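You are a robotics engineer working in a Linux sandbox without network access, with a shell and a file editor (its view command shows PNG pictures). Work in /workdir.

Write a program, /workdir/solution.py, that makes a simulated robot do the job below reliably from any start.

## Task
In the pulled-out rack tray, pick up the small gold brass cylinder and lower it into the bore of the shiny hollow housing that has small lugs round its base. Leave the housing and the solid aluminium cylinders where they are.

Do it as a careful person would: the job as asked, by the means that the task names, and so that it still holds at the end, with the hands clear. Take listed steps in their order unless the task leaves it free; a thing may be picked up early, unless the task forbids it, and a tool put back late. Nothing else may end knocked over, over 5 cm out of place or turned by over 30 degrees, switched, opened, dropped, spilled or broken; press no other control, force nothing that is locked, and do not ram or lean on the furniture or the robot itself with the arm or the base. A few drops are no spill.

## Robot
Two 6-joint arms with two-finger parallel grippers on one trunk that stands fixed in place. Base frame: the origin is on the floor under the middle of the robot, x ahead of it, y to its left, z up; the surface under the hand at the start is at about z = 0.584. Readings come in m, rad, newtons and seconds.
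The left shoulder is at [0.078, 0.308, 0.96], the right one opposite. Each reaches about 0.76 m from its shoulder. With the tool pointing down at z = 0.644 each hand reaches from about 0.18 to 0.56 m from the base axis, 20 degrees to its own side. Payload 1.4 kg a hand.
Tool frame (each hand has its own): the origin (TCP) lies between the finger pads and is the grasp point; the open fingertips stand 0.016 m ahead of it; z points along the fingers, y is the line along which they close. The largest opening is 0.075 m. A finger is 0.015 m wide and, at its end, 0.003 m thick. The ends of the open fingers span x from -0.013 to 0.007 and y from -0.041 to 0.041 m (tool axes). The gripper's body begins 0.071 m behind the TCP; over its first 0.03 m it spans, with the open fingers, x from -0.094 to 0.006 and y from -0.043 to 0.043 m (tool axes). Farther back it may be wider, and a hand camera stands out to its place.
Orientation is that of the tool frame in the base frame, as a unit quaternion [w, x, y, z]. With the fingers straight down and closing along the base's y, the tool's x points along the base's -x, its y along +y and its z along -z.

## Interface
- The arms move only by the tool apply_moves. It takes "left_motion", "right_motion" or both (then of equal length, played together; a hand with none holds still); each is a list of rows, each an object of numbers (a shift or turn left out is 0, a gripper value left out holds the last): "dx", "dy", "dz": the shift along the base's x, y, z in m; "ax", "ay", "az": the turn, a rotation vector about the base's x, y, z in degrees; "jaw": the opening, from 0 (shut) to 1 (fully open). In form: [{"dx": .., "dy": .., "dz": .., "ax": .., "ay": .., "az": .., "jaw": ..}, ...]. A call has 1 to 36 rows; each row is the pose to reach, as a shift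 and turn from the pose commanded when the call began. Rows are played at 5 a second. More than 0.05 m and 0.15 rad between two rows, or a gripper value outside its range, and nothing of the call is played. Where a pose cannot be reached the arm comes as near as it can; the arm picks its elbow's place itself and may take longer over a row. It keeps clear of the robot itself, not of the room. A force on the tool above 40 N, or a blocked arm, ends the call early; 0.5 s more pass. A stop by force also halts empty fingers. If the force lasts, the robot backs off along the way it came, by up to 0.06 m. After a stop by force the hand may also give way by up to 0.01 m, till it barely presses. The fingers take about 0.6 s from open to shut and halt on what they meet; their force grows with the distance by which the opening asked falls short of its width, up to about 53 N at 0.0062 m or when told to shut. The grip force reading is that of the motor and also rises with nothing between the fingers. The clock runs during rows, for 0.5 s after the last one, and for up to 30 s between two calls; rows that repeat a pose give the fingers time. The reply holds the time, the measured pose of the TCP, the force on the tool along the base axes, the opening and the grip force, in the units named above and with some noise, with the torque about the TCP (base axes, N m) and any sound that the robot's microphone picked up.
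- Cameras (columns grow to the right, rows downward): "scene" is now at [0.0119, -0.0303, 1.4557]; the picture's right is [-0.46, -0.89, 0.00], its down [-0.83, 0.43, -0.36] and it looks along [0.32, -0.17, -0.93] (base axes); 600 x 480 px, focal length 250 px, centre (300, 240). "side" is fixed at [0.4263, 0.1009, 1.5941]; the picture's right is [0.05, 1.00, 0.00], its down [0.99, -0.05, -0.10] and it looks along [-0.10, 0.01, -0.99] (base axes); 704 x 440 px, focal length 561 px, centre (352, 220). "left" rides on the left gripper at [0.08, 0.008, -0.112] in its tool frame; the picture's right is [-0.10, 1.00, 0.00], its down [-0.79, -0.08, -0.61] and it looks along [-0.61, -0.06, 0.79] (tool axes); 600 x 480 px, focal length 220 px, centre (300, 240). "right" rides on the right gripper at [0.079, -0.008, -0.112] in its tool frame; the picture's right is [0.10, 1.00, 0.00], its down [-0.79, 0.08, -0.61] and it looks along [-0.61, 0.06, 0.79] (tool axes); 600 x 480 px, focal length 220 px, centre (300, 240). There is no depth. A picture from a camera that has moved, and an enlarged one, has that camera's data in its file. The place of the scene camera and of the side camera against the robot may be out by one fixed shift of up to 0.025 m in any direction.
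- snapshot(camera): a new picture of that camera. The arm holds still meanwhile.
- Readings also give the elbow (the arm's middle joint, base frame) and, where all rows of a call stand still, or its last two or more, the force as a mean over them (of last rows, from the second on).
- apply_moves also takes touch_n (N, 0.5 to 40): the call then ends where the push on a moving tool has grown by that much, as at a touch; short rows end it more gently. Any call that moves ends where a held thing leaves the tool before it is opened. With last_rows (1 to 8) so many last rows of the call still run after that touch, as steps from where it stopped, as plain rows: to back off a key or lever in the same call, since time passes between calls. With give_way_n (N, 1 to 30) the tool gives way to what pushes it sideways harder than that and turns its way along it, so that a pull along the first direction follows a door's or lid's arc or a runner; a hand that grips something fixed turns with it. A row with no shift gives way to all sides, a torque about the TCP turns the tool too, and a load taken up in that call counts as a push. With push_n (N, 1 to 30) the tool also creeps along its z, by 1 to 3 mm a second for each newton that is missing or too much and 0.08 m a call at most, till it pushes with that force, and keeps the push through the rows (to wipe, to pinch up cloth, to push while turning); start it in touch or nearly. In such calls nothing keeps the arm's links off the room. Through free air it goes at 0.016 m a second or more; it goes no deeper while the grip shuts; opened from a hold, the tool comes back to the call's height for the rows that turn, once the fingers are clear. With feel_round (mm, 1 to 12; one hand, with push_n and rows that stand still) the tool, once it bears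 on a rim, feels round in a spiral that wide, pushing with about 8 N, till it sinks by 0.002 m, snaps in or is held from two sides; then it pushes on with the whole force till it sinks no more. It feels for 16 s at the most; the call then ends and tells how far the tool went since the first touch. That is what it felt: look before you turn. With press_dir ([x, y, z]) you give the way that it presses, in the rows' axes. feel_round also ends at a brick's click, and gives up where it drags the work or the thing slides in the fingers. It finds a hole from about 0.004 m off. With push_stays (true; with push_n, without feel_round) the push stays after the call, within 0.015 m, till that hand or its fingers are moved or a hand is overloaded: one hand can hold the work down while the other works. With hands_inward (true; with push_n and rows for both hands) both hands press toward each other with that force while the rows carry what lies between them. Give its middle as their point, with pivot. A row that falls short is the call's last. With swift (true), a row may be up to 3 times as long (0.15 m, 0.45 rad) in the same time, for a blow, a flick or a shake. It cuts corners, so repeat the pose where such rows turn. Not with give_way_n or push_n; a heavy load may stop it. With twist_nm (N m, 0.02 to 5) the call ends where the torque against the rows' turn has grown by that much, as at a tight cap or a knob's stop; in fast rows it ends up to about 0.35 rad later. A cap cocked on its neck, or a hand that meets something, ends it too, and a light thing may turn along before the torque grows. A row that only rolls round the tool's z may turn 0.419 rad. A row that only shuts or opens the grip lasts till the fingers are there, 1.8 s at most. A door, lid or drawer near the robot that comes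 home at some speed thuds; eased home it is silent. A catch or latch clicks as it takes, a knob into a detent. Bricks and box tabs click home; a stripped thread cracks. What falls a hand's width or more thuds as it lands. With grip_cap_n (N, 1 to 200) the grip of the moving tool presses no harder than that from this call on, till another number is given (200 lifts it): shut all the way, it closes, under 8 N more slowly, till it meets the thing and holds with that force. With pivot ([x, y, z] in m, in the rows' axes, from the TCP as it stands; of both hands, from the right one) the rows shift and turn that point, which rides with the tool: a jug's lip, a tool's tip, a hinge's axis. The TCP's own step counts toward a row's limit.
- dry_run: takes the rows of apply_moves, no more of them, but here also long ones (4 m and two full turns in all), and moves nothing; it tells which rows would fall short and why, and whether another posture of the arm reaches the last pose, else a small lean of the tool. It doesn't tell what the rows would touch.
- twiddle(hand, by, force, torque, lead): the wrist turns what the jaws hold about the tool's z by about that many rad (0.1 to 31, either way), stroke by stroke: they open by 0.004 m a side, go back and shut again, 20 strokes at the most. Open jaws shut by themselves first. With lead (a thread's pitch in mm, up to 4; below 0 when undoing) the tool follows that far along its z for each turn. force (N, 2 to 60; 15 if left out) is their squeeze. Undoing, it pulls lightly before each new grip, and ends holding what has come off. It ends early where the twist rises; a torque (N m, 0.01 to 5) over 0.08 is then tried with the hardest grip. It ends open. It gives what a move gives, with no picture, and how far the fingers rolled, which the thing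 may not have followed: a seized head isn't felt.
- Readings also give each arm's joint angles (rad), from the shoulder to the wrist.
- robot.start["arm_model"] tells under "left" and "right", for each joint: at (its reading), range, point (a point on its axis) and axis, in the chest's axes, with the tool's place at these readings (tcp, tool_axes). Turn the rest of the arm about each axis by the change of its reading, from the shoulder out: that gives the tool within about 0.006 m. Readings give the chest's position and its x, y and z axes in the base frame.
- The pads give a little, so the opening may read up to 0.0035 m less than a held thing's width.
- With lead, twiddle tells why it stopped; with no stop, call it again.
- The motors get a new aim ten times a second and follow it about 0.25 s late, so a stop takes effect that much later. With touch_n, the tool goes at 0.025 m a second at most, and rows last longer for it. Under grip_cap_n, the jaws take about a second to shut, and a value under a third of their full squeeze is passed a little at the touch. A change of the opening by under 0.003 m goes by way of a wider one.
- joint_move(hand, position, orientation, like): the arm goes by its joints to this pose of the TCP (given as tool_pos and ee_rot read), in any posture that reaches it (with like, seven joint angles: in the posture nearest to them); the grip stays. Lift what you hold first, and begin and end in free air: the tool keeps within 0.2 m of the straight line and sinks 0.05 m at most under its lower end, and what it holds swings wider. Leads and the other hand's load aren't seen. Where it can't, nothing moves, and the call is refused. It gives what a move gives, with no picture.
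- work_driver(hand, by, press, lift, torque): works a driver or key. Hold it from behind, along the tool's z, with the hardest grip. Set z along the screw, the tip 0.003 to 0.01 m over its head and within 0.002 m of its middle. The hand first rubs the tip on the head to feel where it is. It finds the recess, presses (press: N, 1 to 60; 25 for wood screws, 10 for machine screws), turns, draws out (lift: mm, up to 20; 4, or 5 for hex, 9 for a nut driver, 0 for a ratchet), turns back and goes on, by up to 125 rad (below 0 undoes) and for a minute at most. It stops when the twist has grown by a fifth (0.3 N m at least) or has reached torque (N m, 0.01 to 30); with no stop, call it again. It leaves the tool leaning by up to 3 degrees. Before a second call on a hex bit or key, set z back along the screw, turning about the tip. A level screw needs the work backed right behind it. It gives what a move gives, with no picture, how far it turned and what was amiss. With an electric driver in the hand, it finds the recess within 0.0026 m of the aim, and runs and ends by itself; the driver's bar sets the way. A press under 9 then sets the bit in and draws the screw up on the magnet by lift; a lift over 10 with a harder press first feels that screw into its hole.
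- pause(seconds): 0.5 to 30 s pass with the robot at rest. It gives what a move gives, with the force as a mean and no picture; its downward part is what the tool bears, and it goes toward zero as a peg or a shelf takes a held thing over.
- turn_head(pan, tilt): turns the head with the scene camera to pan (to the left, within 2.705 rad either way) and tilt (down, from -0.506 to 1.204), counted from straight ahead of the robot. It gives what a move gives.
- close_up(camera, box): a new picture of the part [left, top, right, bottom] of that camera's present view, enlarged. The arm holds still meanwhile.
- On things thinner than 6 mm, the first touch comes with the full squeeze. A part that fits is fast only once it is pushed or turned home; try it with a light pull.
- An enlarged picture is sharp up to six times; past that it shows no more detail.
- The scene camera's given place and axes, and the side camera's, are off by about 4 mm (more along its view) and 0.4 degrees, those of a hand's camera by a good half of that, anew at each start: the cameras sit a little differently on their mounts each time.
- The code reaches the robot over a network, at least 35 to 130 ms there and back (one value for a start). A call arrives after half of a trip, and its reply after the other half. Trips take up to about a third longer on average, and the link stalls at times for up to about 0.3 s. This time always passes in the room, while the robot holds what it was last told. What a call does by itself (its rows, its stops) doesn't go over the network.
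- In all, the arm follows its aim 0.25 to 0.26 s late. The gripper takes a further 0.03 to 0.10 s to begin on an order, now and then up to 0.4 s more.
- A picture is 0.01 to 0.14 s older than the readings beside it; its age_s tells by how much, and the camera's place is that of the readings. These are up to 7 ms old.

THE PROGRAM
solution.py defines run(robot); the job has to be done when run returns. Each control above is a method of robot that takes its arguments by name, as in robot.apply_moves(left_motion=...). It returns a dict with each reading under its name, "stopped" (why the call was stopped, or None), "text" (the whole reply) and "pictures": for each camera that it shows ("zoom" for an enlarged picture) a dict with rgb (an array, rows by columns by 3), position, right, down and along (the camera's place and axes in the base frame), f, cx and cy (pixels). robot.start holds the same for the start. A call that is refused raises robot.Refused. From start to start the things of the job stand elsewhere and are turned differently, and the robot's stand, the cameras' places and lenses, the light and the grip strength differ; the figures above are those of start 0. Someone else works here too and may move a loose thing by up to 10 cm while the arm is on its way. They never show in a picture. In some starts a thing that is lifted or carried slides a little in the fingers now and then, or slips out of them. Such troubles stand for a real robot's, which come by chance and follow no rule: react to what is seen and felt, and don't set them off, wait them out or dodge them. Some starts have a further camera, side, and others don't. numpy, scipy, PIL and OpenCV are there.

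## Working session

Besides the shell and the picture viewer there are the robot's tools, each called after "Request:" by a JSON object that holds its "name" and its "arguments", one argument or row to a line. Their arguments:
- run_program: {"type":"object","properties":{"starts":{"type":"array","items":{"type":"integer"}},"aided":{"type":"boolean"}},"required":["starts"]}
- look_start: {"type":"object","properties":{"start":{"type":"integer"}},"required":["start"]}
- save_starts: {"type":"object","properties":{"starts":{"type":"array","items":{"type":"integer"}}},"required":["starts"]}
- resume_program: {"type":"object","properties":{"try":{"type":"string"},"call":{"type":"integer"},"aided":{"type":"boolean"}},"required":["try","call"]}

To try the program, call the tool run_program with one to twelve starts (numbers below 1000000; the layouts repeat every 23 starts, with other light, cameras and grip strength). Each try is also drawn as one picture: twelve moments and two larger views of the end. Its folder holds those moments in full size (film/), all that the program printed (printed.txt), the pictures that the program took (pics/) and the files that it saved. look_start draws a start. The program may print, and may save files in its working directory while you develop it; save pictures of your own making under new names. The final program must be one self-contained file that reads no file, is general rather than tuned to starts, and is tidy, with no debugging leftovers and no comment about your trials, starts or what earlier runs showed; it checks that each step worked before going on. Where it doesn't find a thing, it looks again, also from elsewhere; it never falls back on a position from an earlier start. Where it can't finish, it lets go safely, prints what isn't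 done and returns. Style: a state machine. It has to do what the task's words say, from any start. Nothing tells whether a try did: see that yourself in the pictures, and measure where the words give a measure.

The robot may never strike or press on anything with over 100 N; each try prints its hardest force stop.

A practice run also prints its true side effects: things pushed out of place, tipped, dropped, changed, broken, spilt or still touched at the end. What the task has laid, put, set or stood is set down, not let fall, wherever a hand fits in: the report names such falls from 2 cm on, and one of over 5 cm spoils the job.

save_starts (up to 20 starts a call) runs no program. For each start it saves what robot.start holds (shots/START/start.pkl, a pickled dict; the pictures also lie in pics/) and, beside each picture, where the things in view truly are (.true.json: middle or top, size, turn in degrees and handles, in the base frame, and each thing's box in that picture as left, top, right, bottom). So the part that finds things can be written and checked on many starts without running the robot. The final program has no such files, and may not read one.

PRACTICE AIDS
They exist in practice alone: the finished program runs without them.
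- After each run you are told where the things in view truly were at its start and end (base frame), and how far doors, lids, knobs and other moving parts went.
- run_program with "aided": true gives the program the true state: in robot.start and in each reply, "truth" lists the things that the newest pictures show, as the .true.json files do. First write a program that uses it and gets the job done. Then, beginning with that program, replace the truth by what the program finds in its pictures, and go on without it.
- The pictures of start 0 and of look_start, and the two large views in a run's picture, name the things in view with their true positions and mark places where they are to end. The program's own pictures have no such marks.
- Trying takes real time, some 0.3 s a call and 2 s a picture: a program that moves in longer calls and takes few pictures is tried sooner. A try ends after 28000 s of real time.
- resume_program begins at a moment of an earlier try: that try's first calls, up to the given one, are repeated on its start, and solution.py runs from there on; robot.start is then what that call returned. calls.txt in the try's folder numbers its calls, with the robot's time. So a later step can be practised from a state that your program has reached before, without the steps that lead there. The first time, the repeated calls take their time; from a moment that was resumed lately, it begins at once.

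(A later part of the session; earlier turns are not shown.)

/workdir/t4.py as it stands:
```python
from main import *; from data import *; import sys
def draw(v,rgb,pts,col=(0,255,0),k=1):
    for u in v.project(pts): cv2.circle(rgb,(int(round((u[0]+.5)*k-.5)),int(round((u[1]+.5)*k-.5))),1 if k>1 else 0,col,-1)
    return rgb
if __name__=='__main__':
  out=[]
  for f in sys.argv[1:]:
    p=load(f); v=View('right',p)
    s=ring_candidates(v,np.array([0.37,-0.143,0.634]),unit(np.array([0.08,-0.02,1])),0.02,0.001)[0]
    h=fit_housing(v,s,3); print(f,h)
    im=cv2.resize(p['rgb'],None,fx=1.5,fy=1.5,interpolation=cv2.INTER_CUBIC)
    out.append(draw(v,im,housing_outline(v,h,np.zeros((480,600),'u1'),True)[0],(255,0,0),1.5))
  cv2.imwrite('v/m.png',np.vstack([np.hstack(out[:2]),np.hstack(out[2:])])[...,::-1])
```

View /workdir/v/m.png

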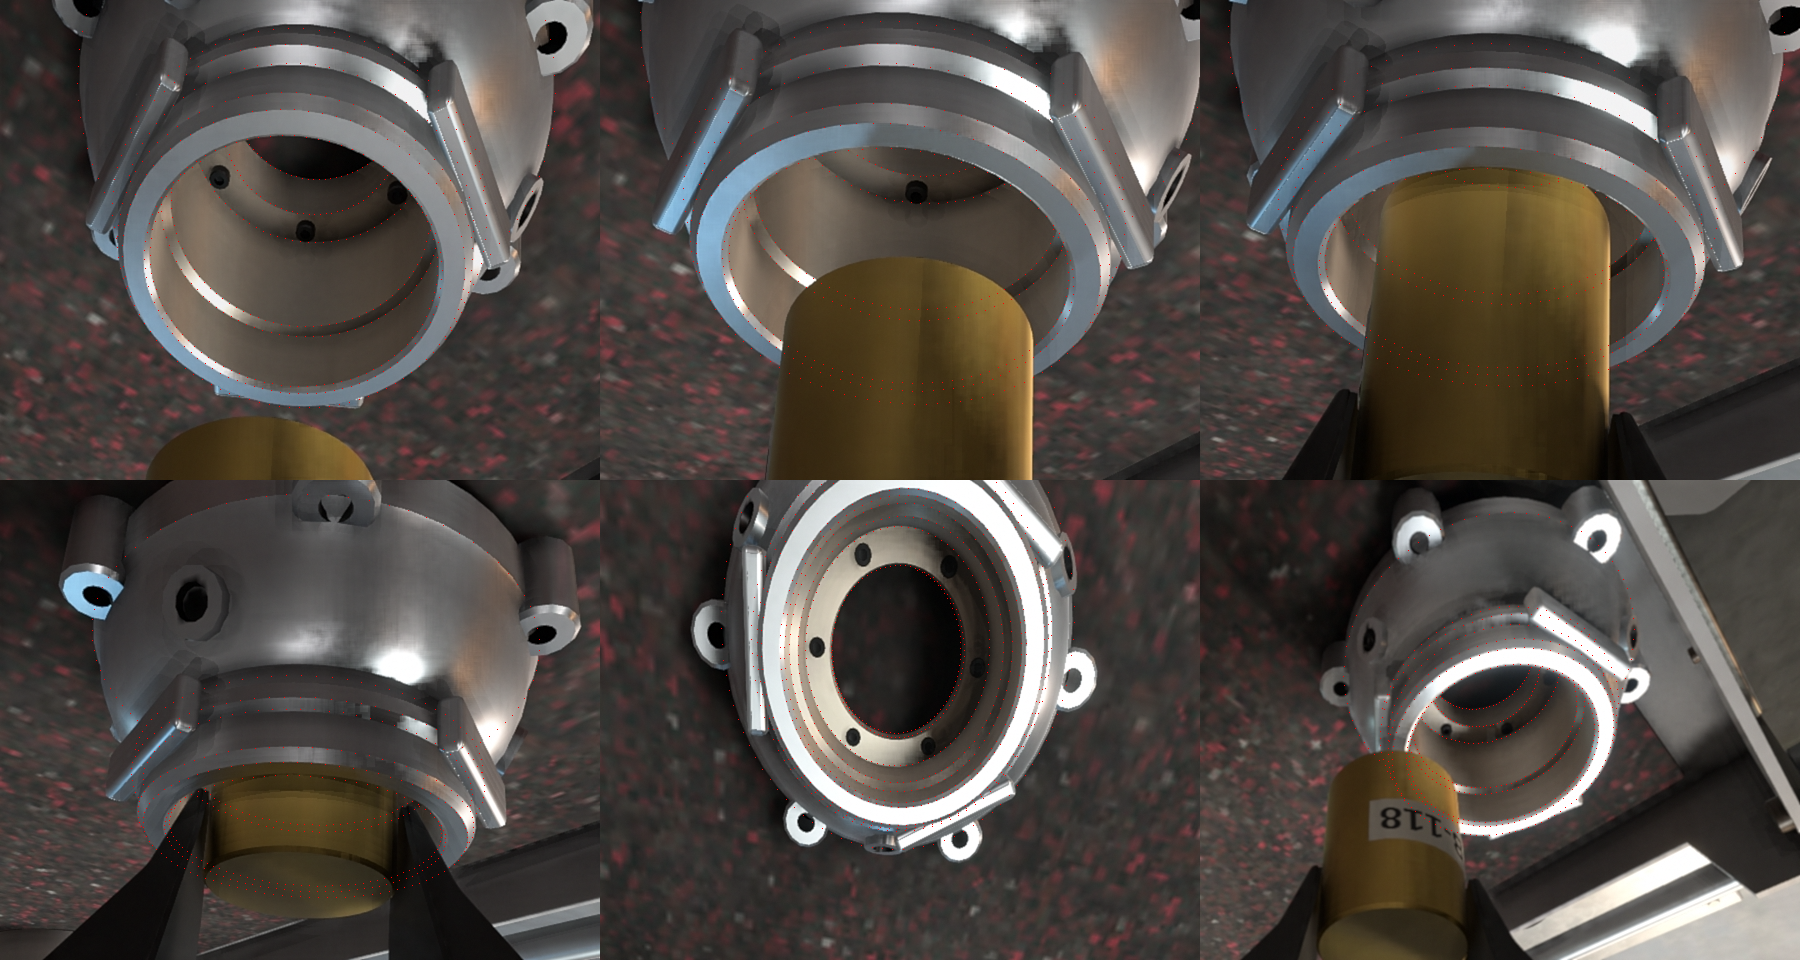

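```bash
cd /workdir && ls && cat main.py
```

```text
data.py
dev.py
exp1.py
exp2.py
exp3.py
exp4.py
fits.pkl
lib0.py
main.py
mont.py
pics
rect.py
runs
shots
solution.py
start0
t1.py
t2.py
t3.py
t4.py
t5.py
t6.py
tools_show.py
v
vis.py
"""Picks up the brass billet and lowers it into the bore of the lugged housing.

The arm's readings are off by some degrees and it sags under the billet, so every
fine move is worked out from close pictures of the right hand's camera: a model of
the billet or of the housing is fitted to the edges, which gives its place and its
axis against the hand. The axis of a standing thing also tells which way is up.
"""
import math
from collections import Counter
from dataclasses import dataclass

import cv2
import numpy as np
from scipy.optimize import least_squares
from scipy.spatial.transform import Rotation

UP = np.array([0.0, 0.0, 1.0])

# The work (m).
MAT_Z = 0.584
BILLET_R, BILLET_H, BILLET_CHAMFER = 0.020, 0.055, 0.001
HOUSING_R, HOUSING_H, SEAT_DEPTH = 0.059, 0.056, 0.044
RIM_OUTER, RIM_INNER = 0.0340, 0.0296
# The housing's round edges as (radius, height over the rim), from the rim down.
BORE_PROFILE = [(RIM_INNER, 0), (0.0287, -0.0012), (0.0288, -0.0162), (0.0267, -0.0172),
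                (0.0267, -SEAT_DEPTH), (0.0193, -SEAT_DEPTH), (0.0195, -HOUSING_H)]
OUTER_PROFILE = [(RIM_OUTER, 0), (0.0353, -0.0022), (0.0352, -0.0098), (0.0377, -0.0105),
                 (0.0375, -0.0150), (0.0503, -0.0420)]
RIM_Z = MAT_Z + HOUSING_H
SEARCH_MIDDLE, SEARCH_HALF = np.array([0.45, -0.2, RIM_Z]), 0.36

# The robot (m); TIP is the middle of the fingertips in the tool frame.
SHOULDER = np.array([0.06, -0.30, 0.0])
TIP = np.array([-0.002, 0.0, 0.016])
FULL_OPENING = 0.075
LEFT_PARKING = np.array([0.30, 0.32, 0.97])
LOOKOUTS = [((0.40, -0.17, 0.88), 10, 0), ((0.36, -0.17, 0.88), 30, -20), ((0.46, -0.17, 0.90), 0, 15),
            ((0.36, -0.30, 0.90), 0, -10), ((0.40, -0.05, 0.86), 30, 0)]

# The way the job is done (m, N).
GRIP_DEPTH = 0.014
HOVER = 0.07
CARRY_GAP = 0.030
RELEASE_OPENING = 0.045
TOUCH_FORCE = 8


# ---------------------------------------------------------------- geometry

def unit(v):
    return v / np.linalg.norm(v, axis=-1, keepdims=True)


def across(v, axis=UP):
    """The part of v that is square to the axis."""
    return v - (v @ axis) * axis


def angle_between(a, b):
    return math.degrees(math.acos(np.clip(a @ b, -1.0, 1.0)))


def turn_about(axis, degrees):
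    return Rotation.from_rotvec(np.asarray(axis, float) * math.radians(degrees)).as_matrix()


def turn_onto(a, b):
    """The shortest rotation that takes direction a to direction b."""
    normal = np.cross(a, b)
    return turn_about(normal / max(np.linalg.norm(normal), 1e-12), angle_between(a, b))


def frame_of(axis):
    """A right-handed frame whose z is this axis."""
    x = unit(np.cross(axis, np.eye(3)[np.argmin(np.abs(axis))]))
    return np.column_stack([x, np.cross(axis, x), axis])


def circle(radius, z, count):
    a = np.linspace(0, 2 * math.pi, count, endpoint=False)
    return np.column_stack([radius * np.cos(a), radius * np.sin(a), np.full(count, z)])


def bearing(v):
    return math.degrees(math.atan2(v[1], v[0]))


def attitude(heading, lean):
    """The tool pointing down, its fingertips swung out by lean toward the heading (degrees)."""
    return turn_about(UP, heading) @ turn_about([0, 1, 0], -lean) @ np.diag([-1.0, 1.0, -1.0])


def at_z(point, z):
    return np.array([point[0], point[1], z])


@dataclass
class Sighting:
    """The billet's middle or the middle of the housing's rim, with its axis."""
    point: np.ndarray
    axis: np.ndarray
    support: float = 0.0

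    def along(self, distance):
        return self.point + distance * self.axis


# ---------------------------------------------------------------- pictures

class View:
    """A picture with its camera."""

    def __init__(self, camera, picture):
        self.camera = camera
        self.eye = np.asarray(picture["position"], float)
        self.axes = np.array([picture[k] for k in ("right", "down", "along")], float)
        self.f = picture["f"]
        self.centre = np.array([picture["cx"], picture["cy"]]) - 0.5
        self.rgb = cv2.GaussianBlur(np.asarray(picture["rgb"], np.float32), (0, 0), 0.8)
        self.size = np.array(self.rgb.shape[1::-1])
        red, green, blue = cv2.split(self.rgb)
        self.yellow = np.minimum(red, green) - blue
        self.gold = self.yellow / (green + 12)
        self.gold -= max(float(np.percentile(self.gold, 35)), 0.0)
        self.light = np.log(self.rgb.mean(axis=2) + 20)

    def depth(self, points):
        return (points - self.eye) @ self.axes[2]

    def scale(self, point):
        """Pixels to the metre at that point."""
        return self.f / max(self.depth(point), 0.02)

    def project(self, points):
        local = (points - self.eye) @ self.axes.T
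        return self.centre + self.f * local[..., :2] / np.maximum(local[..., 2:], 1e-3)

    def at_height(self, pixel, z):
        ray = np.append((pixel - self.centre) / self.f, 1.0) @ self.axes
        return self.eye + ray * (z - self.eye[2]) / min(ray[2], -1e-3)

    def shows(self, pixels):
        return np.all((pixels >= 2) & (pixels <= self.size - 3), axis=-1)


def sample(image, pixels):
    pixels = pixels.astype(np.float32)
    return cv2.remap(image, pixels[..., 0], pixels[..., 1], cv2.INTER_LINEAR, borderMode=cv2.BORDER_REPLICATE)


def edge_profiles(image, pixels, normals, steps, band):
    """The image at these steps along each normal, averaged over a band to either side."""
    sideways = normals[:, None, ::-1] * [band, -band]
    lines = pixels[:, None] + steps[None, :, None] * normals[:, None]
    return np.mean([sample(image, lines + k * sideways) for k in (-1, -0.5, 0, 0.5, 1)], axis=0)


def strongest_edge(image, pixels, normals, reach, band):
    """Along each normal, the offset and the size of the image's steepest fall."""
    steps = np.arange(-math.ceil(reach) - 2, math.ceil(reach) + 2.01, 0.5)
    profile = edge_profiles(image, pixels, normals, steps, band)
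    fall, steps = profile[:, :-6] - profile[:, 6:], steps[3:-3]
    best = np.argmax((fall * np.exp(-0.5 * (steps / reach) ** 2))[:, 1:-1], axis=1) + 1
    before, peak, after = (fall[np.arange(len(pixels)), best + k] for k in (-1, 0, 1))
    shift = np.clip(0.5 * (before - after) / np.minimum(before - 2 * peak + after, -1e-6), -1, 1)
    return steps[best] + 0.5 * shift, peak


def fit_edges(view, guess, outline, stages, axis_sigma):
    """Shifts and tilts a round body till its outline lies on the picture's edges.

    Each stage names an image, the contrast of a clear edge in it and how far to search (m).
    The result's support is the share of the outline that ends on an edge.
    """
    body = guess
    for image, contrast, reach in stages:
        scale, frame = view.scale(body.point), frame_of(body.axis)
        points, normals = outline(body)
        if len(points) < 30:
            return Sighting(body.point, body.axis)
        pixels = view.project(points)
        offset, strength = strongest_edge(image, pixels, normals, max(reach * scale, 1.5), 0.0008 * scale)
        weight = view.shows(pixels) * np.clip(strength / contrast - 0.3, 0, 1)
        targets = pixels + offset[:, None] * normals
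        noise = max(0.25 * reach * scale, 0.6)

        def turn(x):
            return Rotation.from_rotvec(frame[:, :2] @ x[3:]).as_matrix()

        def misses(x):
            moved = body.point + x[:3] + (points - body.point) @ turn(x).T
            return np.sum((view.project(moved) - targets) * normals, axis=1)

        def residuals(x):
            miss = misses(x) / noise
            tilt = (turn(x) @ body.axis - guess.axis) / math.radians(axis_sigma)
            return np.concatenate([0.4 * weight * np.sign(miss) * np.sqrt(np.log1p(miss ** 2)), tilt, x[:3] / 0.03])

        x = least_squares(residuals, np.zeros(5), x_scale=[1e-3] * 3 + [0.02] * 2, max_nfev=15).x
        on_edge = (weight > 0.2) & (np.abs(misses(x)) < max(0.0005 * scale, 1.0))
        body = Sighting(body.point + x[:3], turn(x) @ body.axis, float(on_edge.mean()))
    return body


# ---------------------------------------------------------------- the billet in a picture

BILLET_EDGES = np.vstack([circle(BILLET_R - inset, end * (BILLET_H / 2 - BILLET_CHAMFER + inset), 72)
                          for end in (-1, 1) for inset in (0, BILLET_CHAMFER)])


def billet_points(billet):
    return billet.point + BILLET_EDGES @ frame_of(billet.axis).T


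def billet_outline(view, billet, housing=None, count=140):
    """Points on the billet's silhouette, with their outward normals in the picture."""
    points = billet_points(billet)
    pixels = view.project(points)
    hull = cv2.convexHull(pixels.astype(np.float32), returnPoints=False).ravel()
    hull = np.append(hull, hull[0])
    sides = np.diff(pixels[hull], axis=0)
    way = np.append(0, np.cumsum(np.linalg.norm(sides, axis=1)))
    stops = (np.arange(count) + 0.5) / count * way[-1]
    points = np.column_stack([np.interp(stops, way, points[hull, k]) for k in range(3)])
    normals = unit(sides[np.searchsorted(way, stops) - 1][:, ::-1] * [1, -1])
    normals *= np.sign(np.sum(normals * (view.project(points) - pixels.mean(axis=0)), axis=1))[:, None]
    seen = np.ones(count, bool) if housing is None else ((points - housing.point) @ housing.axis > 0) | (passes_at(view, points, housing, 0) < RIM_INNER - 0.002)
    return points[seen], normals[seen]


def gold_patches(view):
    """The pixels of each gold patch, largest first."""
    mask = cv2.morphologyEx((view.gold > 0.19).astype(np.uint8), cv2.MORPH_OPEN, np.ones((3, 3), np.uint8))
    mask = cv2.morphologyEx(mask, cv2.MORPH_CLOSE, np.ones((5, 5), np.uint8))
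    _, labels, stats, _ = cv2.connectedComponentsWithStats(mask)
    areas = stats[1:, cv2.CC_STAT_AREA]
    patches = (labels == k + 1 for k in np.argsort(-areas)[:12] if areas[k] >= 25)
    return [np.argwhere(patch)[:, ::-1] for patch in patches if np.percentile(view.gold[patch], 90) > 0.28]


def fit_patch(view, patch, guess, axis_sigma):
    """A rough pose of the billet, from how far its patch extends in each direction."""
    ways = circle(1, 0, 36)[:, :2].T
    extent = (patch @ ways).max(axis=0)
    frame, noise = frame_of(guess.axis), max(0.001 * view.scale(guess.point), 1.0)

    def pose(x):
        return guess.point + x[:3], Rotation.from_rotvec(frame[:, :2] @ x[3:]).as_matrix() @ frame

    def residuals(x):
        middle, turned = pose(x)
        miss = (view.project(middle + BILLET_EDGES[::3] @ turned.T) @ ways).max(axis=0) - extent
        return np.concatenate([miss / noise, x[3:] / math.radians(axis_sigma), x[:3] / 0.04])

    x = least_squares(residuals, np.zeros(5), x_scale=[1e-3] * 3 + [0.02] * 2, loss="soft_l1", max_nfev=30).x
    middle, turned = pose(x)
    return Sighting(middle, turned[:, 2])


def fit_billet(view, guess, axis_sigma, housing=None):
    stages = [(view.gold, 0.1, reach) for reach in (0.005, 0.003, 0.0015)]
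    stages += [(view.yellow, 8, reach) for reach in (0.001, 0.0006, 0.0006)]
    return fit_edges(view, guess, lambda body: billet_outline(view, body, housing), stages, axis_sigma)


def loose_billet(view, near):
    """The best fit of a standing or a lying billet to the gold at that place."""
    middle, reach = view.project(near), 0.045 * view.scale(near)
    patches = [p for p in gold_patches(view) if np.linalg.norm(p.mean(axis=0) - middle) < reach]
    if not patches:
        return None
    patch = np.vstack([p for p in patches if len(p) > 0.1 * len(patches[0])])
    fits = []
    for axis in [UP] + list(circle(1, 0, 8)[:4]):
        rough = fit_patch(view, patch, Sighting(near, axis), 6 if axis is UP else 25)
        fits.append(fit_billet(view, rough, 8))
        if fits[-1].support > 0.85:
            break
    best = max(fits, key=lambda fit: fit.support)
    return Sighting(best.point, best.axis * math.copysign(1, best.axis[2]), best.support)


# ---------------------------------------------------------------- the housing in a picture

def ring_candidates(view, middle, axis, half, step):
    """Places on a plane where a bright ring of the rim's size lies, best first."""
    ticks = np.arange(-half - 0.04, half + 0.04, step)
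    frame = turn_onto(UP, axis)
    points = middle + ticks[:, None, None] * frame[:, 0] + ticks[None, :, None] * frame[:, 1]
    pixels = view.project(points)
    blur = np.clip(0.4 * step * view.scale(middle), 0.1, 3.0)
    flat = cv2.GaussianBlur(sample(cv2.GaussianBlur(view.light, (0, 0), blur), pixels), (0, 0), 0.8)
    slope = np.array(np.gradient(flat))
    slope *= (view.shows(pixels) & (view.depth(points) > 0.03)) / np.maximum(np.hypot(*slope), 0.03)

    ticks = np.arange(-round(0.04 / step), round(0.04 / step) + 1) * step
    out = np.array(np.meshgrid(ticks, ticks, indexing="ij"))
    radius = np.hypot(*out) + 1e-9

    def rising_outward(edge):
        band = np.exp(-0.5 * ((radius - edge) / (0.6 * step)) ** 2)
        kernels = out / radius * band / band.sum()
        return sum(cv2.filter2D(slope[k], -1, kernels[k], borderType=cv2.BORDER_CONSTANT) for k in (0, 1))

    score = np.max([np.sqrt(np.maximum(rising_outward(RIM_INNER * size), 0)
                            * np.maximum(-rising_outward(RIM_OUTER * size), 0))
                    for size in (0.94, 0.97, 1.0, 1.03, 1.06)], axis=0)
    peaks = np.argwhere((score == cv2.dilate(score, np.ones((25, 25)))) & (score > 0.3))
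    return sorted((Sighting(points[i, j], axis, float(score[i, j])) for i, j in peaks), key=lambda s: -s.support)


def passes_at(view, points, housing, z):
    """How far from the housing's axis the sight line to each point crosses the level z."""
    height, eye_height = (points - housing.point) @ housing.axis, (view.eye - housing.point) @ housing.axis
    crossing = points + (view.eye - points) * ((z - height) / (eye_height - height))[:, None]
    return np.linalg.norm(crossing - housing.along(z), axis=1)


def housing_outline(view, housing):
    """Points on the housing's visible round edges, with their normals in the picture."""
    frame = frame_of(housing.axis)
    all_points, all_normals = [], []
    for profile, side in ((BORE_PROFILE, -1), (OUTER_PROFILE, 1)):
        for k, (radius, z) in enumerate(profile):
            points = housing.point + circle(radius, z, 90) @ frame.T
            pixels = view.project(points)
            seen = view.shows(pixels)
            for upper_radius, upper_z in profile[:k]:
                seen &= side * (passes_at(view, points, housing, upper_z) - upper_radius) > 0.0003
            normals = unit((np.roll(pixels, -1, axis=0) - np.roll(pixels, 1, axis=0))[:, ::-1] * [1, -1])
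            all_points.append(points[seen])
            all_normals.append(normals[seen])
    return np.vstack(all_points), np.vstack(all_normals)


def fit_housing(view, guess, axis_sigma):
    """Searches round the guess for the pose that lays the most of the housing's edges on edges.
< truncated lines 364-481 >
...     self.tip = self.position + self.rotation @ TIP
        self.opening = reply[f"{self.side}_grip_width"]
        self.stopped = reply["stopped"]

    def step_to(self, tip, rotation):
        turn = Rotation.from_matrix(rotation @ self.rotation.T).as_rotvec(degrees=True)
        return np.concatenate([tip - rotation @ TIP - self.position, turn])

    def rows(self, steps, **jaw):
        rows = [dict(zip(("dx", "dy", "dz", "ax", "ay", "az"), map(float, step)), **jaw) for step in steps]
        return {f"{self.side}_motion": rows}

    def reaches(self, poses):
        reply = self.robot.dry_run(**self.rows([self.step_to(*pose) for pose in poses]))
        return "fall short" not in reply["text"]

    def move(self, tip, rotation=None, pace=0.025, **options):
        """Goes straight there, by about pace a row, easing in and out."""
        step = self.step_to(tip, self.rotation if rotation is None else rotation)
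        length, angle = np.linalg.norm(step[:3]), np.linalg.norm(step[3:])
        count = int(np.clip(math.ceil(max(length / pace, angle / 5)), 1, 35))
        shares = np.linspace(0, 1, count + 1)[1:]
        if "touch_n" not in options:
            shares = np.append(shares - 0.06 * np.sin(2 * math.pi * shares), 1.0)
        self.read(self.robot.apply_moves(**self.rows(np.outer(shares, step)), **options))

    def settle(self, tip, rotation=None, within=0.003, **options):
        """Goes there, and corrects what the soft joints leave over."""
        rotation = self.rotation if rotation is None else rotation
        self.move(tip, rotation, **options)
        miss = np.linalg.norm(tip - self.tip)
        if not self.stopped and within < miss < 0.03:
            self.move(tip, rotation, **options)

    def set_opening(self, opening):
        self.read(self.robot.apply_moves(**self.rows(np.zeros((4, 6)), jaw=opening / FULL_OPENING)))

    def holds_billet(self):
        return abs(self.opening - 2 * BILLET_R + 0.002) < 0.005


def against_sag(tip, rotation, share=1.0):
    """The pose to command so that the hand is at this one once it bears the billet."""
    out = across(tip - SHOULDER)
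    reach = share * np.linalg.norm(out)
    raised = turn_about(np.cross(unit(out), UP), 8 * reach) @ rotation
    return tip + reach * (0.035 * unit(out) + 0.055 * UP), raised


def above_billet(grip, heading, lean):
    """Where the hand hovers with the billet in full view."""
    back = turn_about(UP, heading)[:, 0] * 0.6 * HOVER * math.tan(math.radians(max(lean - 15, 0)))
    return grip + HOVER * UP - back


CARRY_Z = RIM_Z + CARRY_GAP + BILLET_H - GRIP_DEPTH
SEATED_Z = RIM_Z - SEAT_DEPTH + BILLET_H - GRIP_DEPTH


# ---------------------------------------------------------------- the job

class Job:
    """A state machine: each state checks its own result and returns the next state."""

    MOST_VISITS = 12

    def __init__(self, robot):
        self.robot = robot
        self.eyes = Eyes(robot)
        self.hand = Hand(robot, "right")
        self.billet = self.housing = self.held = None
        self.heading = self.lean = None
        self.done, self.trouble = False, ""

    def run(self):
        state, visits = self.make_room, Counter()
        while state:
            visits[state.__name__] += 1
            if visits[state.__name__] > self.MOST_VISITS:
                state = self.fail(f"the step '{state.__name__}' failed again and again")
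            print(state.__name__)
            state = state()
        print("Done: the brass cylinder stands in the housing's bore." if self.done else
              f"Not done: the brass cylinder is not in the housing's bore, because {self.trouble}.")

    def fail(self, trouble):
        self.trouble = trouble
        return self.give_up

    # -- helpers

    def rise(self, z=CARRY_Z):
        if self.hand.tip[2] < z - 0.005:
            self.hand.move(at_z(self.hand.tip, z), pace=0.015)

    def levelled(self, point, up):
        """A point seen by the hand's camera, rid of the tilt in the hand's readings."""
        return self.hand.tip + turn_onto(up, UP) @ (point - self.hand.tip)

    def views(self):
        """Ever new views of the tray."""
        yield self.eyes.look("right")
        self.robot.turn_head(pan=math.radians(bearing(SEARCH_MIDDLE)), tilt=1.2)
        yield self.eyes.look("scene")
        for tip, heading, lean in LOOKOUTS:
            self.rise()
            self.hand.move(np.array(tip), attitude(heading, lean))
            yield self.eyes.look("right")
            yield self.eyes.look("scene")

    def held_billet(self):
        """Where the billet should be, if it sits in the fingers as last seen."""
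        return Sighting(self.hand.position + self.hand.rotation @ self.held.point, self.hand.rotation @ self.held.axis)

    def note_held(self, billet):
        self.held = Sighting((billet.point - self.hand.position) @ self.hand.rotation, billet.axis @ self.hand.rotation)

    def heading_over_housing(self, lean, way_there):
        """A heading with which the hand can work at the housing, with room to spare."""
        rim = self.housing.point
        inward = np.array([-0.015, 0.0, 0.0])
        for turn in (0, 20, -20, 40, 60, -40, 80):
            heading = bearing(rim - SHOULDER) + turn
            rotation = attitude(heading, lean)
            poses = [against_sag(at_z(rim, CARRY_Z + 0.02), rotation, 1.3),
                     (at_z(rim, CARRY_Z + 0.02) + inward, attitude(heading, lean + 4)),
                     (at_z(rim, SEATED_Z - 0.01) + inward, attitude(heading, lean + 4))]
            if self.hand.reaches(way_there + poses):
                return heading
        return None

    def see_both(self):
        """The held billet and the housing below it, from one look."""
        view = self.eyes.look()
        expected = self.held_billet()
        rim = self.hand.tip + turn_onto(UP, self.housing.axis) @ (self.housing.point - self.hand.tip)
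        housing = self.eyes.find_housing(view, rim, self.housing.axis, 0.14, 3)
        if housing is None:
            return None, None
        self.housing = Sighting(self.levelled(housing.point, housing.axis), housing.axis)
        inside = np.linalg.norm(across(expected.point - housing.point, housing.axis)) < RIM_INNER - 0.01
        billet = self.eyes.follow_billet(view, expected, housing if inside else None)
        if billet:
            self.note_held(billet)
        return billet or expected, housing

    def line_up(self, billet, housing, height):
        """The hand's pose that has the billet on the bore's axis, its foot that high over the rim."""
        turn = turn_onto(billet.axis, housing.axis) if angle_between(billet.axis, housing.axis) > 1.5 else np.eye(3)
        tip = housing.along(height) + turn @ (self.hand.tip - billet.along(-BILLET_H / 2))
        return self.levelled(tip, housing.axis), turn @ self.hand.rotation

    # -- states

    def make_room(self):
        left = Hand(self.robot, "left")
        if left.tip[1] < LEFT_PARKING[1] - 0.05:
            left.settle(LEFT_PARKING, attitude(0, 0), within=0.02, pace=0.03)
            if left.tip[1] < LEFT_PARKING[1] - 0.1:
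                return self.make_room
        return self.survey

    def survey(self):
        self.rise()
        self.hand.set_opening(FULL_OPENING)
        self.billet = self.housing = self.held = None
        for view in self.views():
            self.billet = self.billet or self.eyes.find_billet(view)
            self.housing = self.housing or self.eyes.find_housing(view)
            if self.billet and self.housing:
                self.housing = Sighting(at_z(self.housing.point, RIM_Z), UP)
                return self.plan
        return self.fail("the housing was not found" if self.billet else "it was not found")

    def plan(self):
        """Chooses one lean of the hand that serves at the billet and at the housing."""
        grip = at_z(self.billet.point, MAT_Z + BILLET_H - GRIP_DEPTH)
        out = unit(across(grip - SHOULDER))
        for lean in (12, 20, 27, 34, 4, 41):
            for turn in (0, 20, -20, 45, 70):
                heading = bearing(out) + turn
                rotation = attitude(heading, lean)
                poses = [(above_billet(grip, heading, lean), rotation), (grip - 0.015 * out, rotation),
                         (grip + 0.02 * out, rotation), against_sag(at_z(grip, CARRY_Z) + 0.01 * out, rotation)]
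                if self.hand.reaches(poses):
                    if self.heading_over_housing(lean, poses) is None:
                        break
                    self.heading, self.lean = heading, lean
                    self.rise()
                    self.hand.settle(*poses[0], within=0.01)
                    return self.approach
        return self.fail("the arm cannot reach both things")

    def approach(self):
        """Brings the open fingers down round the billet's top, looking before each step."""
        for _ in range(7):
            billet = self.eyes.find_billet(self.eyes.look())
            if billet is None:
                return self.survey
            if angle_between(billet.axis, UP) > 15:
                return self.fail("it has fallen over")
            grip = self.levelled(billet.along(BILLET_H / 2 - GRIP_DEPTH), billet.axis)
            shifted = np.linalg.norm(across(grip - self.billet.point)) > 0.03
            self.billet = Sighting(self.levelled(billet.point, billet.axis), UP)
            if shifted:
                self.rise()
                return self.plan
            rotation = attitude(self.heading, self.lean)
            rotation = turn_onto(rotation[:, 1], unit(across(rotation[:, 1], billet.axis))) @ rotation
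            sideways, height = np.linalg.norm(across(self.hand.tip - grip)), self.hand.tip[2] - grip[2]
            if sideways < 0.003 and abs(height) < 0.002:
                self.note_held(billet)
                return self.grip
            if height > 0.04 or sideways > 0.008:
                self.rise(grip[2] + GRIP_DEPTH + 0.012)
                self.hand.settle(grip + (GRIP_DEPTH + 0.015) * UP, rotation, pace=0.012)
            else:
                self.hand.settle(grip, rotation, within=0.0015, pace=0.006, touch_n=12)
        return self.survey

    def grip(self):
        self.hand.set_opening(0)
        if self.hand.holds_billet():
            return self.lift
        self.hand.set_opening(FULL_OPENING)
        return self.survey

    def lift(self):
        top, rotation = at_z(self.hand.tip, CARRY_Z), self.hand.rotation
        self.hand.move(*against_sag(self.hand.tip + 0.01 * UP, rotation), pace=0.008)
        if self.hand.holds_billet():
            self.hand.settle(top, rotation, within=0.006, pace=0.015)
        if not self.hand.holds_billet():
            return self.survey
        billet = self.eyes.follow_billet(self.eyes.look(), self.held_billet())
        if billet:
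            self.note_held(billet)
        return self.carry

    def carry(self):
        self.rise()
        heading = self.heading_over_housing(self.lean, [])
        if heading is None:
            return self.fail("the arm cannot reach the housing")
        self.hand.settle(at_z(self.housing.point, CARRY_Z + 0.01), attitude(heading, self.lean), within=0.01, pace=0.02)
        return self.align if self.hand.holds_billet() else self.survey

    def align(self):
        """Brings the billet's foot just over the middle of the bore, its axis along the bore's."""
        for _ in range(7):
            if not self.hand.holds_billet():
                return self.survey
            aimed = self.housing.point
            billet, housing = self.see_both()
            if housing is None:
                return self.seek_housing
            if np.linalg.norm(across(self.housing.point - aimed)) > 0.035:
                return self.carry
            offset = billet.along(-BILLET_H / 2) - housing.point
            sideways, height = np.linalg.norm(across(offset, housing.axis)), offset @ housing.axis
            if sideways < 0.002 and height < 0.018 and angle_between(billet.axis, housing.axis) < 2.5:
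                return self.insert
            self.hand.settle(*self.line_up(billet, housing, 0.012), within=0.0015, pace=0.008)
        return self.carry

    def seek_housing(self):
        self.rise()
        for view in self.views():
            if not self.hand.holds_billet():
                return self.survey
            housing = self.eyes.find_housing(view)
            if housing:
                self.housing = Sighting(at_z(housing.point, RIM_Z), UP)
                return self.carry
        return self.fail("the housing was not found again")

    def insert(self):
        """Lowers the billet by feel, and believes a touch only if the picture shows it seated."""
        self.hand.move(self.hand.tip - 0.026 * UP, pace=0.004, touch_n=TOUCH_FORCE)
        for _ in range(6):
            if not self.hand.holds_billet():
                return self.verify
            touched = self.hand.stopped
            billet, housing = self.see_both()
            if housing is None:
                break
            offset = billet.along(-BILLET_H / 2) - housing.point
            sideways, depth = np.linalg.norm(across(offset, housing.axis)), -offset @ housing.axis
            if touched and depth > SEAT_DEPTH - 0.005:
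                return self.release
            if sideways > 0.009:
                break
            if sideways > 0.002:
                self.hand.move(*self.line_up(billet, housing, -depth + (0.005 if touched else -0.002)), pace=0.004)
            else:
                self.hand.move(self.hand.tip - (SEAT_DEPTH - depth + 0.02) * UP, pace=0.003, touch_n=TOUCH_FORCE)
        self.rise()
        return self.align

    def release(self):
        self.hand.set_opening(RELEASE_OPENING)
        self.hand.move(self.hand.tip + 0.03 * UP, pace=0.006)
        return self.verify

    def verify(self):
        """Looks from above whether the billet stands on its seat."""
        self.hand.set_opening(FULL_OPENING)
        self.rise()
        view = self.eyes.look()
        housing = self.eyes.find_housing(view, self.housing.point, self.housing.axis, 0.14, 3)
        if housing:
            seated = Sighting(housing.along(BILLET_H / 2 - SEAT_DEPTH), housing.axis)
            billet = self.eyes.follow_billet(view, seated, housing)
            if billet and abs((billet.point - seated.point) @ housing.axis) < 0.005:
                self.done = True
                return self.withdraw
        return self.survey

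    def give_up(self):
        if self.hand.holds_billet():
            self.hand.move(at_z(self.hand.tip, MAT_Z + 0.02), pace=0.005, touch_n=TOUCH_FORCE)
            self.hand.set_opening(RELEASE_OPENING)
        return self.withdraw

    def withdraw(self):
        self.rise()
        tip, heading, lean = LOOKOUTS[0]
        self.hand.move(np.array(tip), attitude(heading, lean))
        return None


def run(robot):
    Job(robot).run()
```

```bash
cd /workdir && cat dev.py && cat t6.py && cat data.py && cat mont.py && ls runs
```

```text
# ---- development log
def _f(v, k=1e3): return np.round(np.asarray(v) * k, 1).tolist()
def _s(s): return None if s is None else f"p{_f(s.point)} ax{_f(s.axis[:2], 57.3)} sup {s.support:.2f}"
def _wrap(cls, name):
    f = getattr(cls, name)
    def g(self, view, *a, **k):
        r = f(self, view, *a, **k); print(f"    {name} {view.camera} {_s(r)}"); return r
    setattr(cls, name, g)
for _n in ("find_billet", "find_housing", "follow_billet"): _wrap(Eyes, _n)
class _Robot:
    def __init__(s, r): s.r = r; s.start = r.start; s.Refused = r.Refused; s.n = 0
    def __getattr__(s, name):
        def g(**k):
            s.n += 1
            r = getattr(s.r, name)(**k)
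            if name == 'apply_moves' and 'right_motion' in k:
                row = k['right_motion'][-1]
                extra = r['text'].split('head pan')[1].split('\n')[1:]
                print(f"  #{s.n} t{r['t']} d{_f([row[x] for x in ('dx','dy','dz')])} a{_f([row[x] for x in ('ax','ay','az')],1)} {'T' if 'touch_n' in k else ''} -> {_f(r['right_tool_pos'])} w{r['right_grip_width']} F{r['right_force']} {' | '.join(extra)[:150]}")
            if name == 'snapshot' and 'truth' in r:
                print('    truth', [(t['centre'], t.get('tilt')) for t in r['truth'] if 'brass' in t['name'] or 'housing' in t['name']])
            return r
        return g
_see = Job.see_both
def _see_both(self):
    b, h = _see(self)
    if h: print('    foot-rim', _f(turn_onto(h.axis, UP) @ (b.along(-BILLET_H / 2) - h.point)), 'angle %.1f' % angle_between(b.axis, h.axis), 'held', _f(self.held.point), _f(self.held.axis, 1e2))
    return b, h
Job.see_both = _see_both
def run(robot):
    Job(_Robot(robot)).run()
import main
from main import *; from data import *; import time
from t4 import draw
items=[(f'runs/008_start0/pics/{n:03d}_zoom.png',[0.37,-0.143,0.634],[0.06,0,1]) for n in (4,46,50,55,60,65,71,76,80,85,97,103,108,113,119,127)]+[('runs/003_start0/pics/013_zoom.png',[0.372,-0.145,0.64],[0,0,1]),('runs/003_start0/pics/003_zoom.png',[0.366,-0.148,0.64],[0,0,1]),('runs/003_start0/pics/006_zoom.png',[0.37,-0.14,0.645],[0,0,1]),('runs/003_start0/pics/010_zoom.png',[0.372,-0.138,0.645],[0,0,1]),('runs/007_start0/pics/025_zoom.png',[0.366,-0.142,0.635],[0.0,0,1])]+[(f'runs/005_start1/pics/{n:03d}_zoom.png',[0.241,-0.099,0.64],[0,0,1]) for n in (23,28,31)]
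if __name__=='__main__':
  out=[];fits=[]
  for f,c,ax in items:
    p=load(f); v=View('right',p); t=time.time()
    s=ring_candidates(v,np.array(c),unit(np.array(ax,float)),0.02,0.001)
    if not s: print(f,'no ring'); continue
    h=fit_housing(v,s[0],4); print(f,round(s[0].support,2),np.round(h.point*1e3,1),np.round(h.axis[:2]*57.3,1),round(h.support,2),round(time.time()-t,2))
    fits.append((f,h))
    out.append(draw(v,p['rgb'].copy(),housing_outline(v,h)[0],(255,0,0)))
  pickle.dump(fits,open('fits.pkl','wb'))
  out=[out[i] for i in (1,2,13,14,18,22)]
  cv2.imwrite('v/m.png',np.vstack([np.hstack(out[:3]),np.hstack(out[3:])])[...,::-1])
import glob, json, os, pickle, numpy as np
from PIL import Image
def load(png):
    d=json.load(open(png[:-4]+'.json'))
    p={k:(np.array(v) if isinstance(v,list) else v) for k,v in d.items()}
    p['rgb']=np.array(Image.open(png).convert('RGB')); p['name']=png
    return p
import sys
from PIL import Image, ImageDraw
def mont(files,out,cols=3,scale=1.0):
    ims=[Image.open(f).convert('RGB') for f in files]
    w=max(i.size[0] for i in ims); h=max(i.size[1] for i in ims)
    rows=(len(ims)+cols-1)//cols
    S=Image.new('RGB',(w*cols,h*rows))
    for i,(im,f) in enumerate(zip(ims,files)):
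        ImageDraw.Draw(im).text((5,5),f[-32:],fill=(255,255,0)); S.paste(im,((i%cols)*w,(i//cols)*h))
    if scale!=1: S=S.resize((int(S.size[0]*scale),int(S.size[1]*scale)),Image.LANCZOS)
    S.save(out)
if __name__=='__main__': mont(sys.argv[4:],sys.argv[1],int(sys.argv[2]),float(sys.argv[3]))
002_start0
003_start0
004_start0
005_start1
006_start1
007_start0
008_start0
```

```bash
cd /workdir && sed -n 300,440p main.py
```

```text
    def rising_outward(edge):
        band = np.exp(-0.5 * ((radius - edge) / (0.6 * step)) ** 2)
        kernels = out / radius * band / band.sum()
        return sum(cv2.filter2D(slope[k], -1, kernels[k], borderType=cv2.BORDER_CONSTANT) for k in (0, 1))

    score = np.max([np.sqrt(np.maximum(rising_outward(RIM_INNER * size), 0)
                            * np.maximum(-rising_outward(RIM_OUTER * size), 0))
                    for size in (0.94, 0.97, 1.0, 1.03, 1.06)], axis=0)
    peaks = np.argwhere((score == cv2.dilate(score, np.ones((25, 25)))) & (score > 0.3))
    return sorted((Sighting(points[i, j], axis, float(score[i, j])) for i, j in peaks), key=lambda s: -s.support)


def passes_at(view, points, housing, z):
    """How far from the housing's axis the sight line to each point crosses the level z."""
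    height, eye_height = (points - housing.point) @ housing.axis, (view.eye - housing.point) @ housing.axis
    crossing = points + (view.eye - points) * ((z - height) / (eye_height - height))[:, None]
    return np.linalg.norm(crossing - housing.along(z), axis=1)


def housing_outline(view, housing):
    """Points on the housing's visible round edges, with their normals in the picture."""
    frame = frame_of(housing.axis)
    all_points, all_normals = [], []
    for profile, side in ((BORE_PROFILE, -1), (OUTER_PROFILE, 1)):
        for k, (radius, z) in enumerate(profile):
            points = housing.point + circle(radius, z, 90) @ frame.T
            pixels = view.project(points)
            seen = view.shows(pixels)
            for upper_radius, upper_z in profile[:k]:
                seen &= side * (passes_at(view, points, housing, upper_z) - upper_radius) > 0.0003
            normals = unit((np.roll(pixels, -1, axis=0) - np.roll(pixels, 1, axis=0))[:, ::-1] * [1, -1])
            all_points.append(points[seen])
            all_normals.append(normals[seen])
    return np.vstack(all_points), np.vstack(all_normals)


def fit_housing(view, guess, axis_sigma):
    """Searches round the guess for the pose that lays the most of the housing's edges on edges.

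    The metal mirrors the room, so an edge may go either way in brightness or only in colour.
    """
    covered = np.zeros(view.light.shape, np.uint8)
    for patch in gold_patches(view)[:1]:
        cv2.fillConvexPoly(covered, cv2.convexHull(patch.astype(np.int32)), 1)
    colour = np.log(view.rgb + 20)
    draws = np.random.default_rng(0).standard_normal((8000, 5))
    housing, support = guess, 0.0
    for spread in (1.0, 0.3):
        points, normals = housing_outline(view, housing)
        free = sample(covered, view.project(points)[None])[0] == 0 if len(points) else []
        if np.sum(free) < 120:
            return Sighting(guess.point, guess.axis)
        points, normals = points[free], normals[free]
        pixels, scale = view.project(points), view.scale(housing.point)

        reach = math.ceil(0.008 * scale)
        profile = edge_profiles(colour, pixels, normals, np.arange(-reach - 1, reach + 1.01, 0.5), 0.001 * scale)
        edges = np.linalg.norm(profile[:, 4:] - profile[:, :-4], axis=2)
        edges = edges / (edges + 0.08) - 0.25
        edges[:, [0, -1]] = 0

        # Five ways to move: across and along the sight line, and two tilts.
        shifts = (frame_of(unit(housing.point - view.eye)) * [0.0012, 0.0012, 0.025 * view.depth(housing.point)]).T
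        tilts = frame_of(housing.axis).T[:2] * math.radians(axis_sigma)
        motions = [np.broadcast_to(shift, points.shape) for shift in shifts]
        motions += [np.cross(tilt, points - housing.point) for tilt in tilts]
        slides = np.array([np.sum((view.project(points + 0.1 * m) - pixels) * normals, axis=1) * 10 for m in motions])

        def edge_share(x):
            columns = np.clip(np.rint(2 * (x @ slides + reach)).astype(int), 0, edges.shape[1] - 1)
            return edges[np.arange(len(points)), columns].mean(axis=1)

        def merit(x):
            tilt = (housing.axis + np.cross(x[:, 3:] @ tilts, housing.axis) - guess.axis) / math.radians(axis_sigma)
            return edge_share(x) - 0.003 * np.sum(tilt ** 2, axis=1)

        tried = spread * draws
        for step in (0.2, 0.1, 0.05, 0.025):
            best = tried[np.argsort(-merit(tried))[:20]]
            tried = np.vstack([best, np.repeat(best, 60, axis=0) + step * np.roll(draws, len(tried), axis=1)[:1200]])
        x = tried[np.argmax(merit(tried))]
        support = float(edge_share(x[None])[0]) + 0.25
        housing = Sighting(housing.point + x[:3] @ shifts, Rotation.from_rotvec(x[3:] @ tilts).apply(housing.axis))
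    return Sighting(housing.point, housing.axis, support)


class Eyes:
    """Takes pictures and finds the two things in them."""

    def __init__(self, robot):
        self.robot = robot

    def look(self, camera="right"):
        return View(camera, self.robot.snapshot(camera=camera)["pictures"][camera])

    def close_up(self, view, points):
        """An enlarged picture round these points."""
        pixels = np.clip(view.project(points), 0, view.size)
        low, high = pixels.min(axis=0), pixels.max(axis=0)
        half = view.size / 2 * np.clip(np.max(1.3 * (high - low) / view.size), 1 / 6, 0.95)
        middle = np.clip((low + high) / 2, half, view.size - half)
        box = [int(v) for v in np.concatenate([middle - half, middle + half])]
        return View(view.camera, self.robot.close_up(camera=view.camera, box=box)["pictures"]["zoom"])

    def find_billet(self, view):
        """The billet anywhere on the tray, or None."""
        for patch in gold_patches(view):
            near = view.at_height(patch.mean(axis=0), MAT_Z + BILLET_H / 2)
            size = math.sqrt(len(patch)) / view.scale(near)
            if np.max(np.abs(near - SEARCH_MIDDLE)) > SEARCH_HALF or not 0.02 < size < 0.15:
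                continue
            ball = near + 0.04 * np.vstack([np.eye(3), -np.eye(3)])
            billet = loose_billet(self.close_up(view, ball), near)
            if billet and billet.support > 0.6 and -0.04 < billet.point[2] - MAT_Z < 0.13:
                return billet
        return None

    def find_housing(self, view, middle=SEARCH_MIDDLE, axis=UP, half=SEARCH_HALF, axis_sigma=6):
        """The housing within that distance of a place at the rim's height, or None."""
        for ring in ring_candidates(view, middle, axis, half, 0.0015 if half > 0.2 else 0.0012)[:2]:
            near = self.close_up(view, ring.point + circle(RIM_OUTER + 0.004, 0, 12))
            sharper = ring_candidates(near, ring.point, axis, 0.008, 0.001)
            housing = fit_housing(near, sharper[0] if sharper else ring, axis_sigma)
            if housing.support > 0.5 and abs(housing.point[2] - middle[2]) < 0.05:
                return housing
        return None

    def follow_billet(self, view, expected, housing=None):
        """The billet close to where it is expected, in the fingers or in the bore, or None."""
        near = self.close_up(view, billet_points(expected))
        billet = fit_billet(near, expected, 3, housing)
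        for drop in (0.008, 0.016):
            if billet.support < 0.6:
                lower = fit_billet(near, Sighting(expected.along(-drop), expected.axis), 6, housing)
                billet = max(billet, lower, key=lambda fit: fit.support)
        return billet if billet.support > 0.5 else None


# ---------------------------------------------------------------- the arms

class Hand:
```

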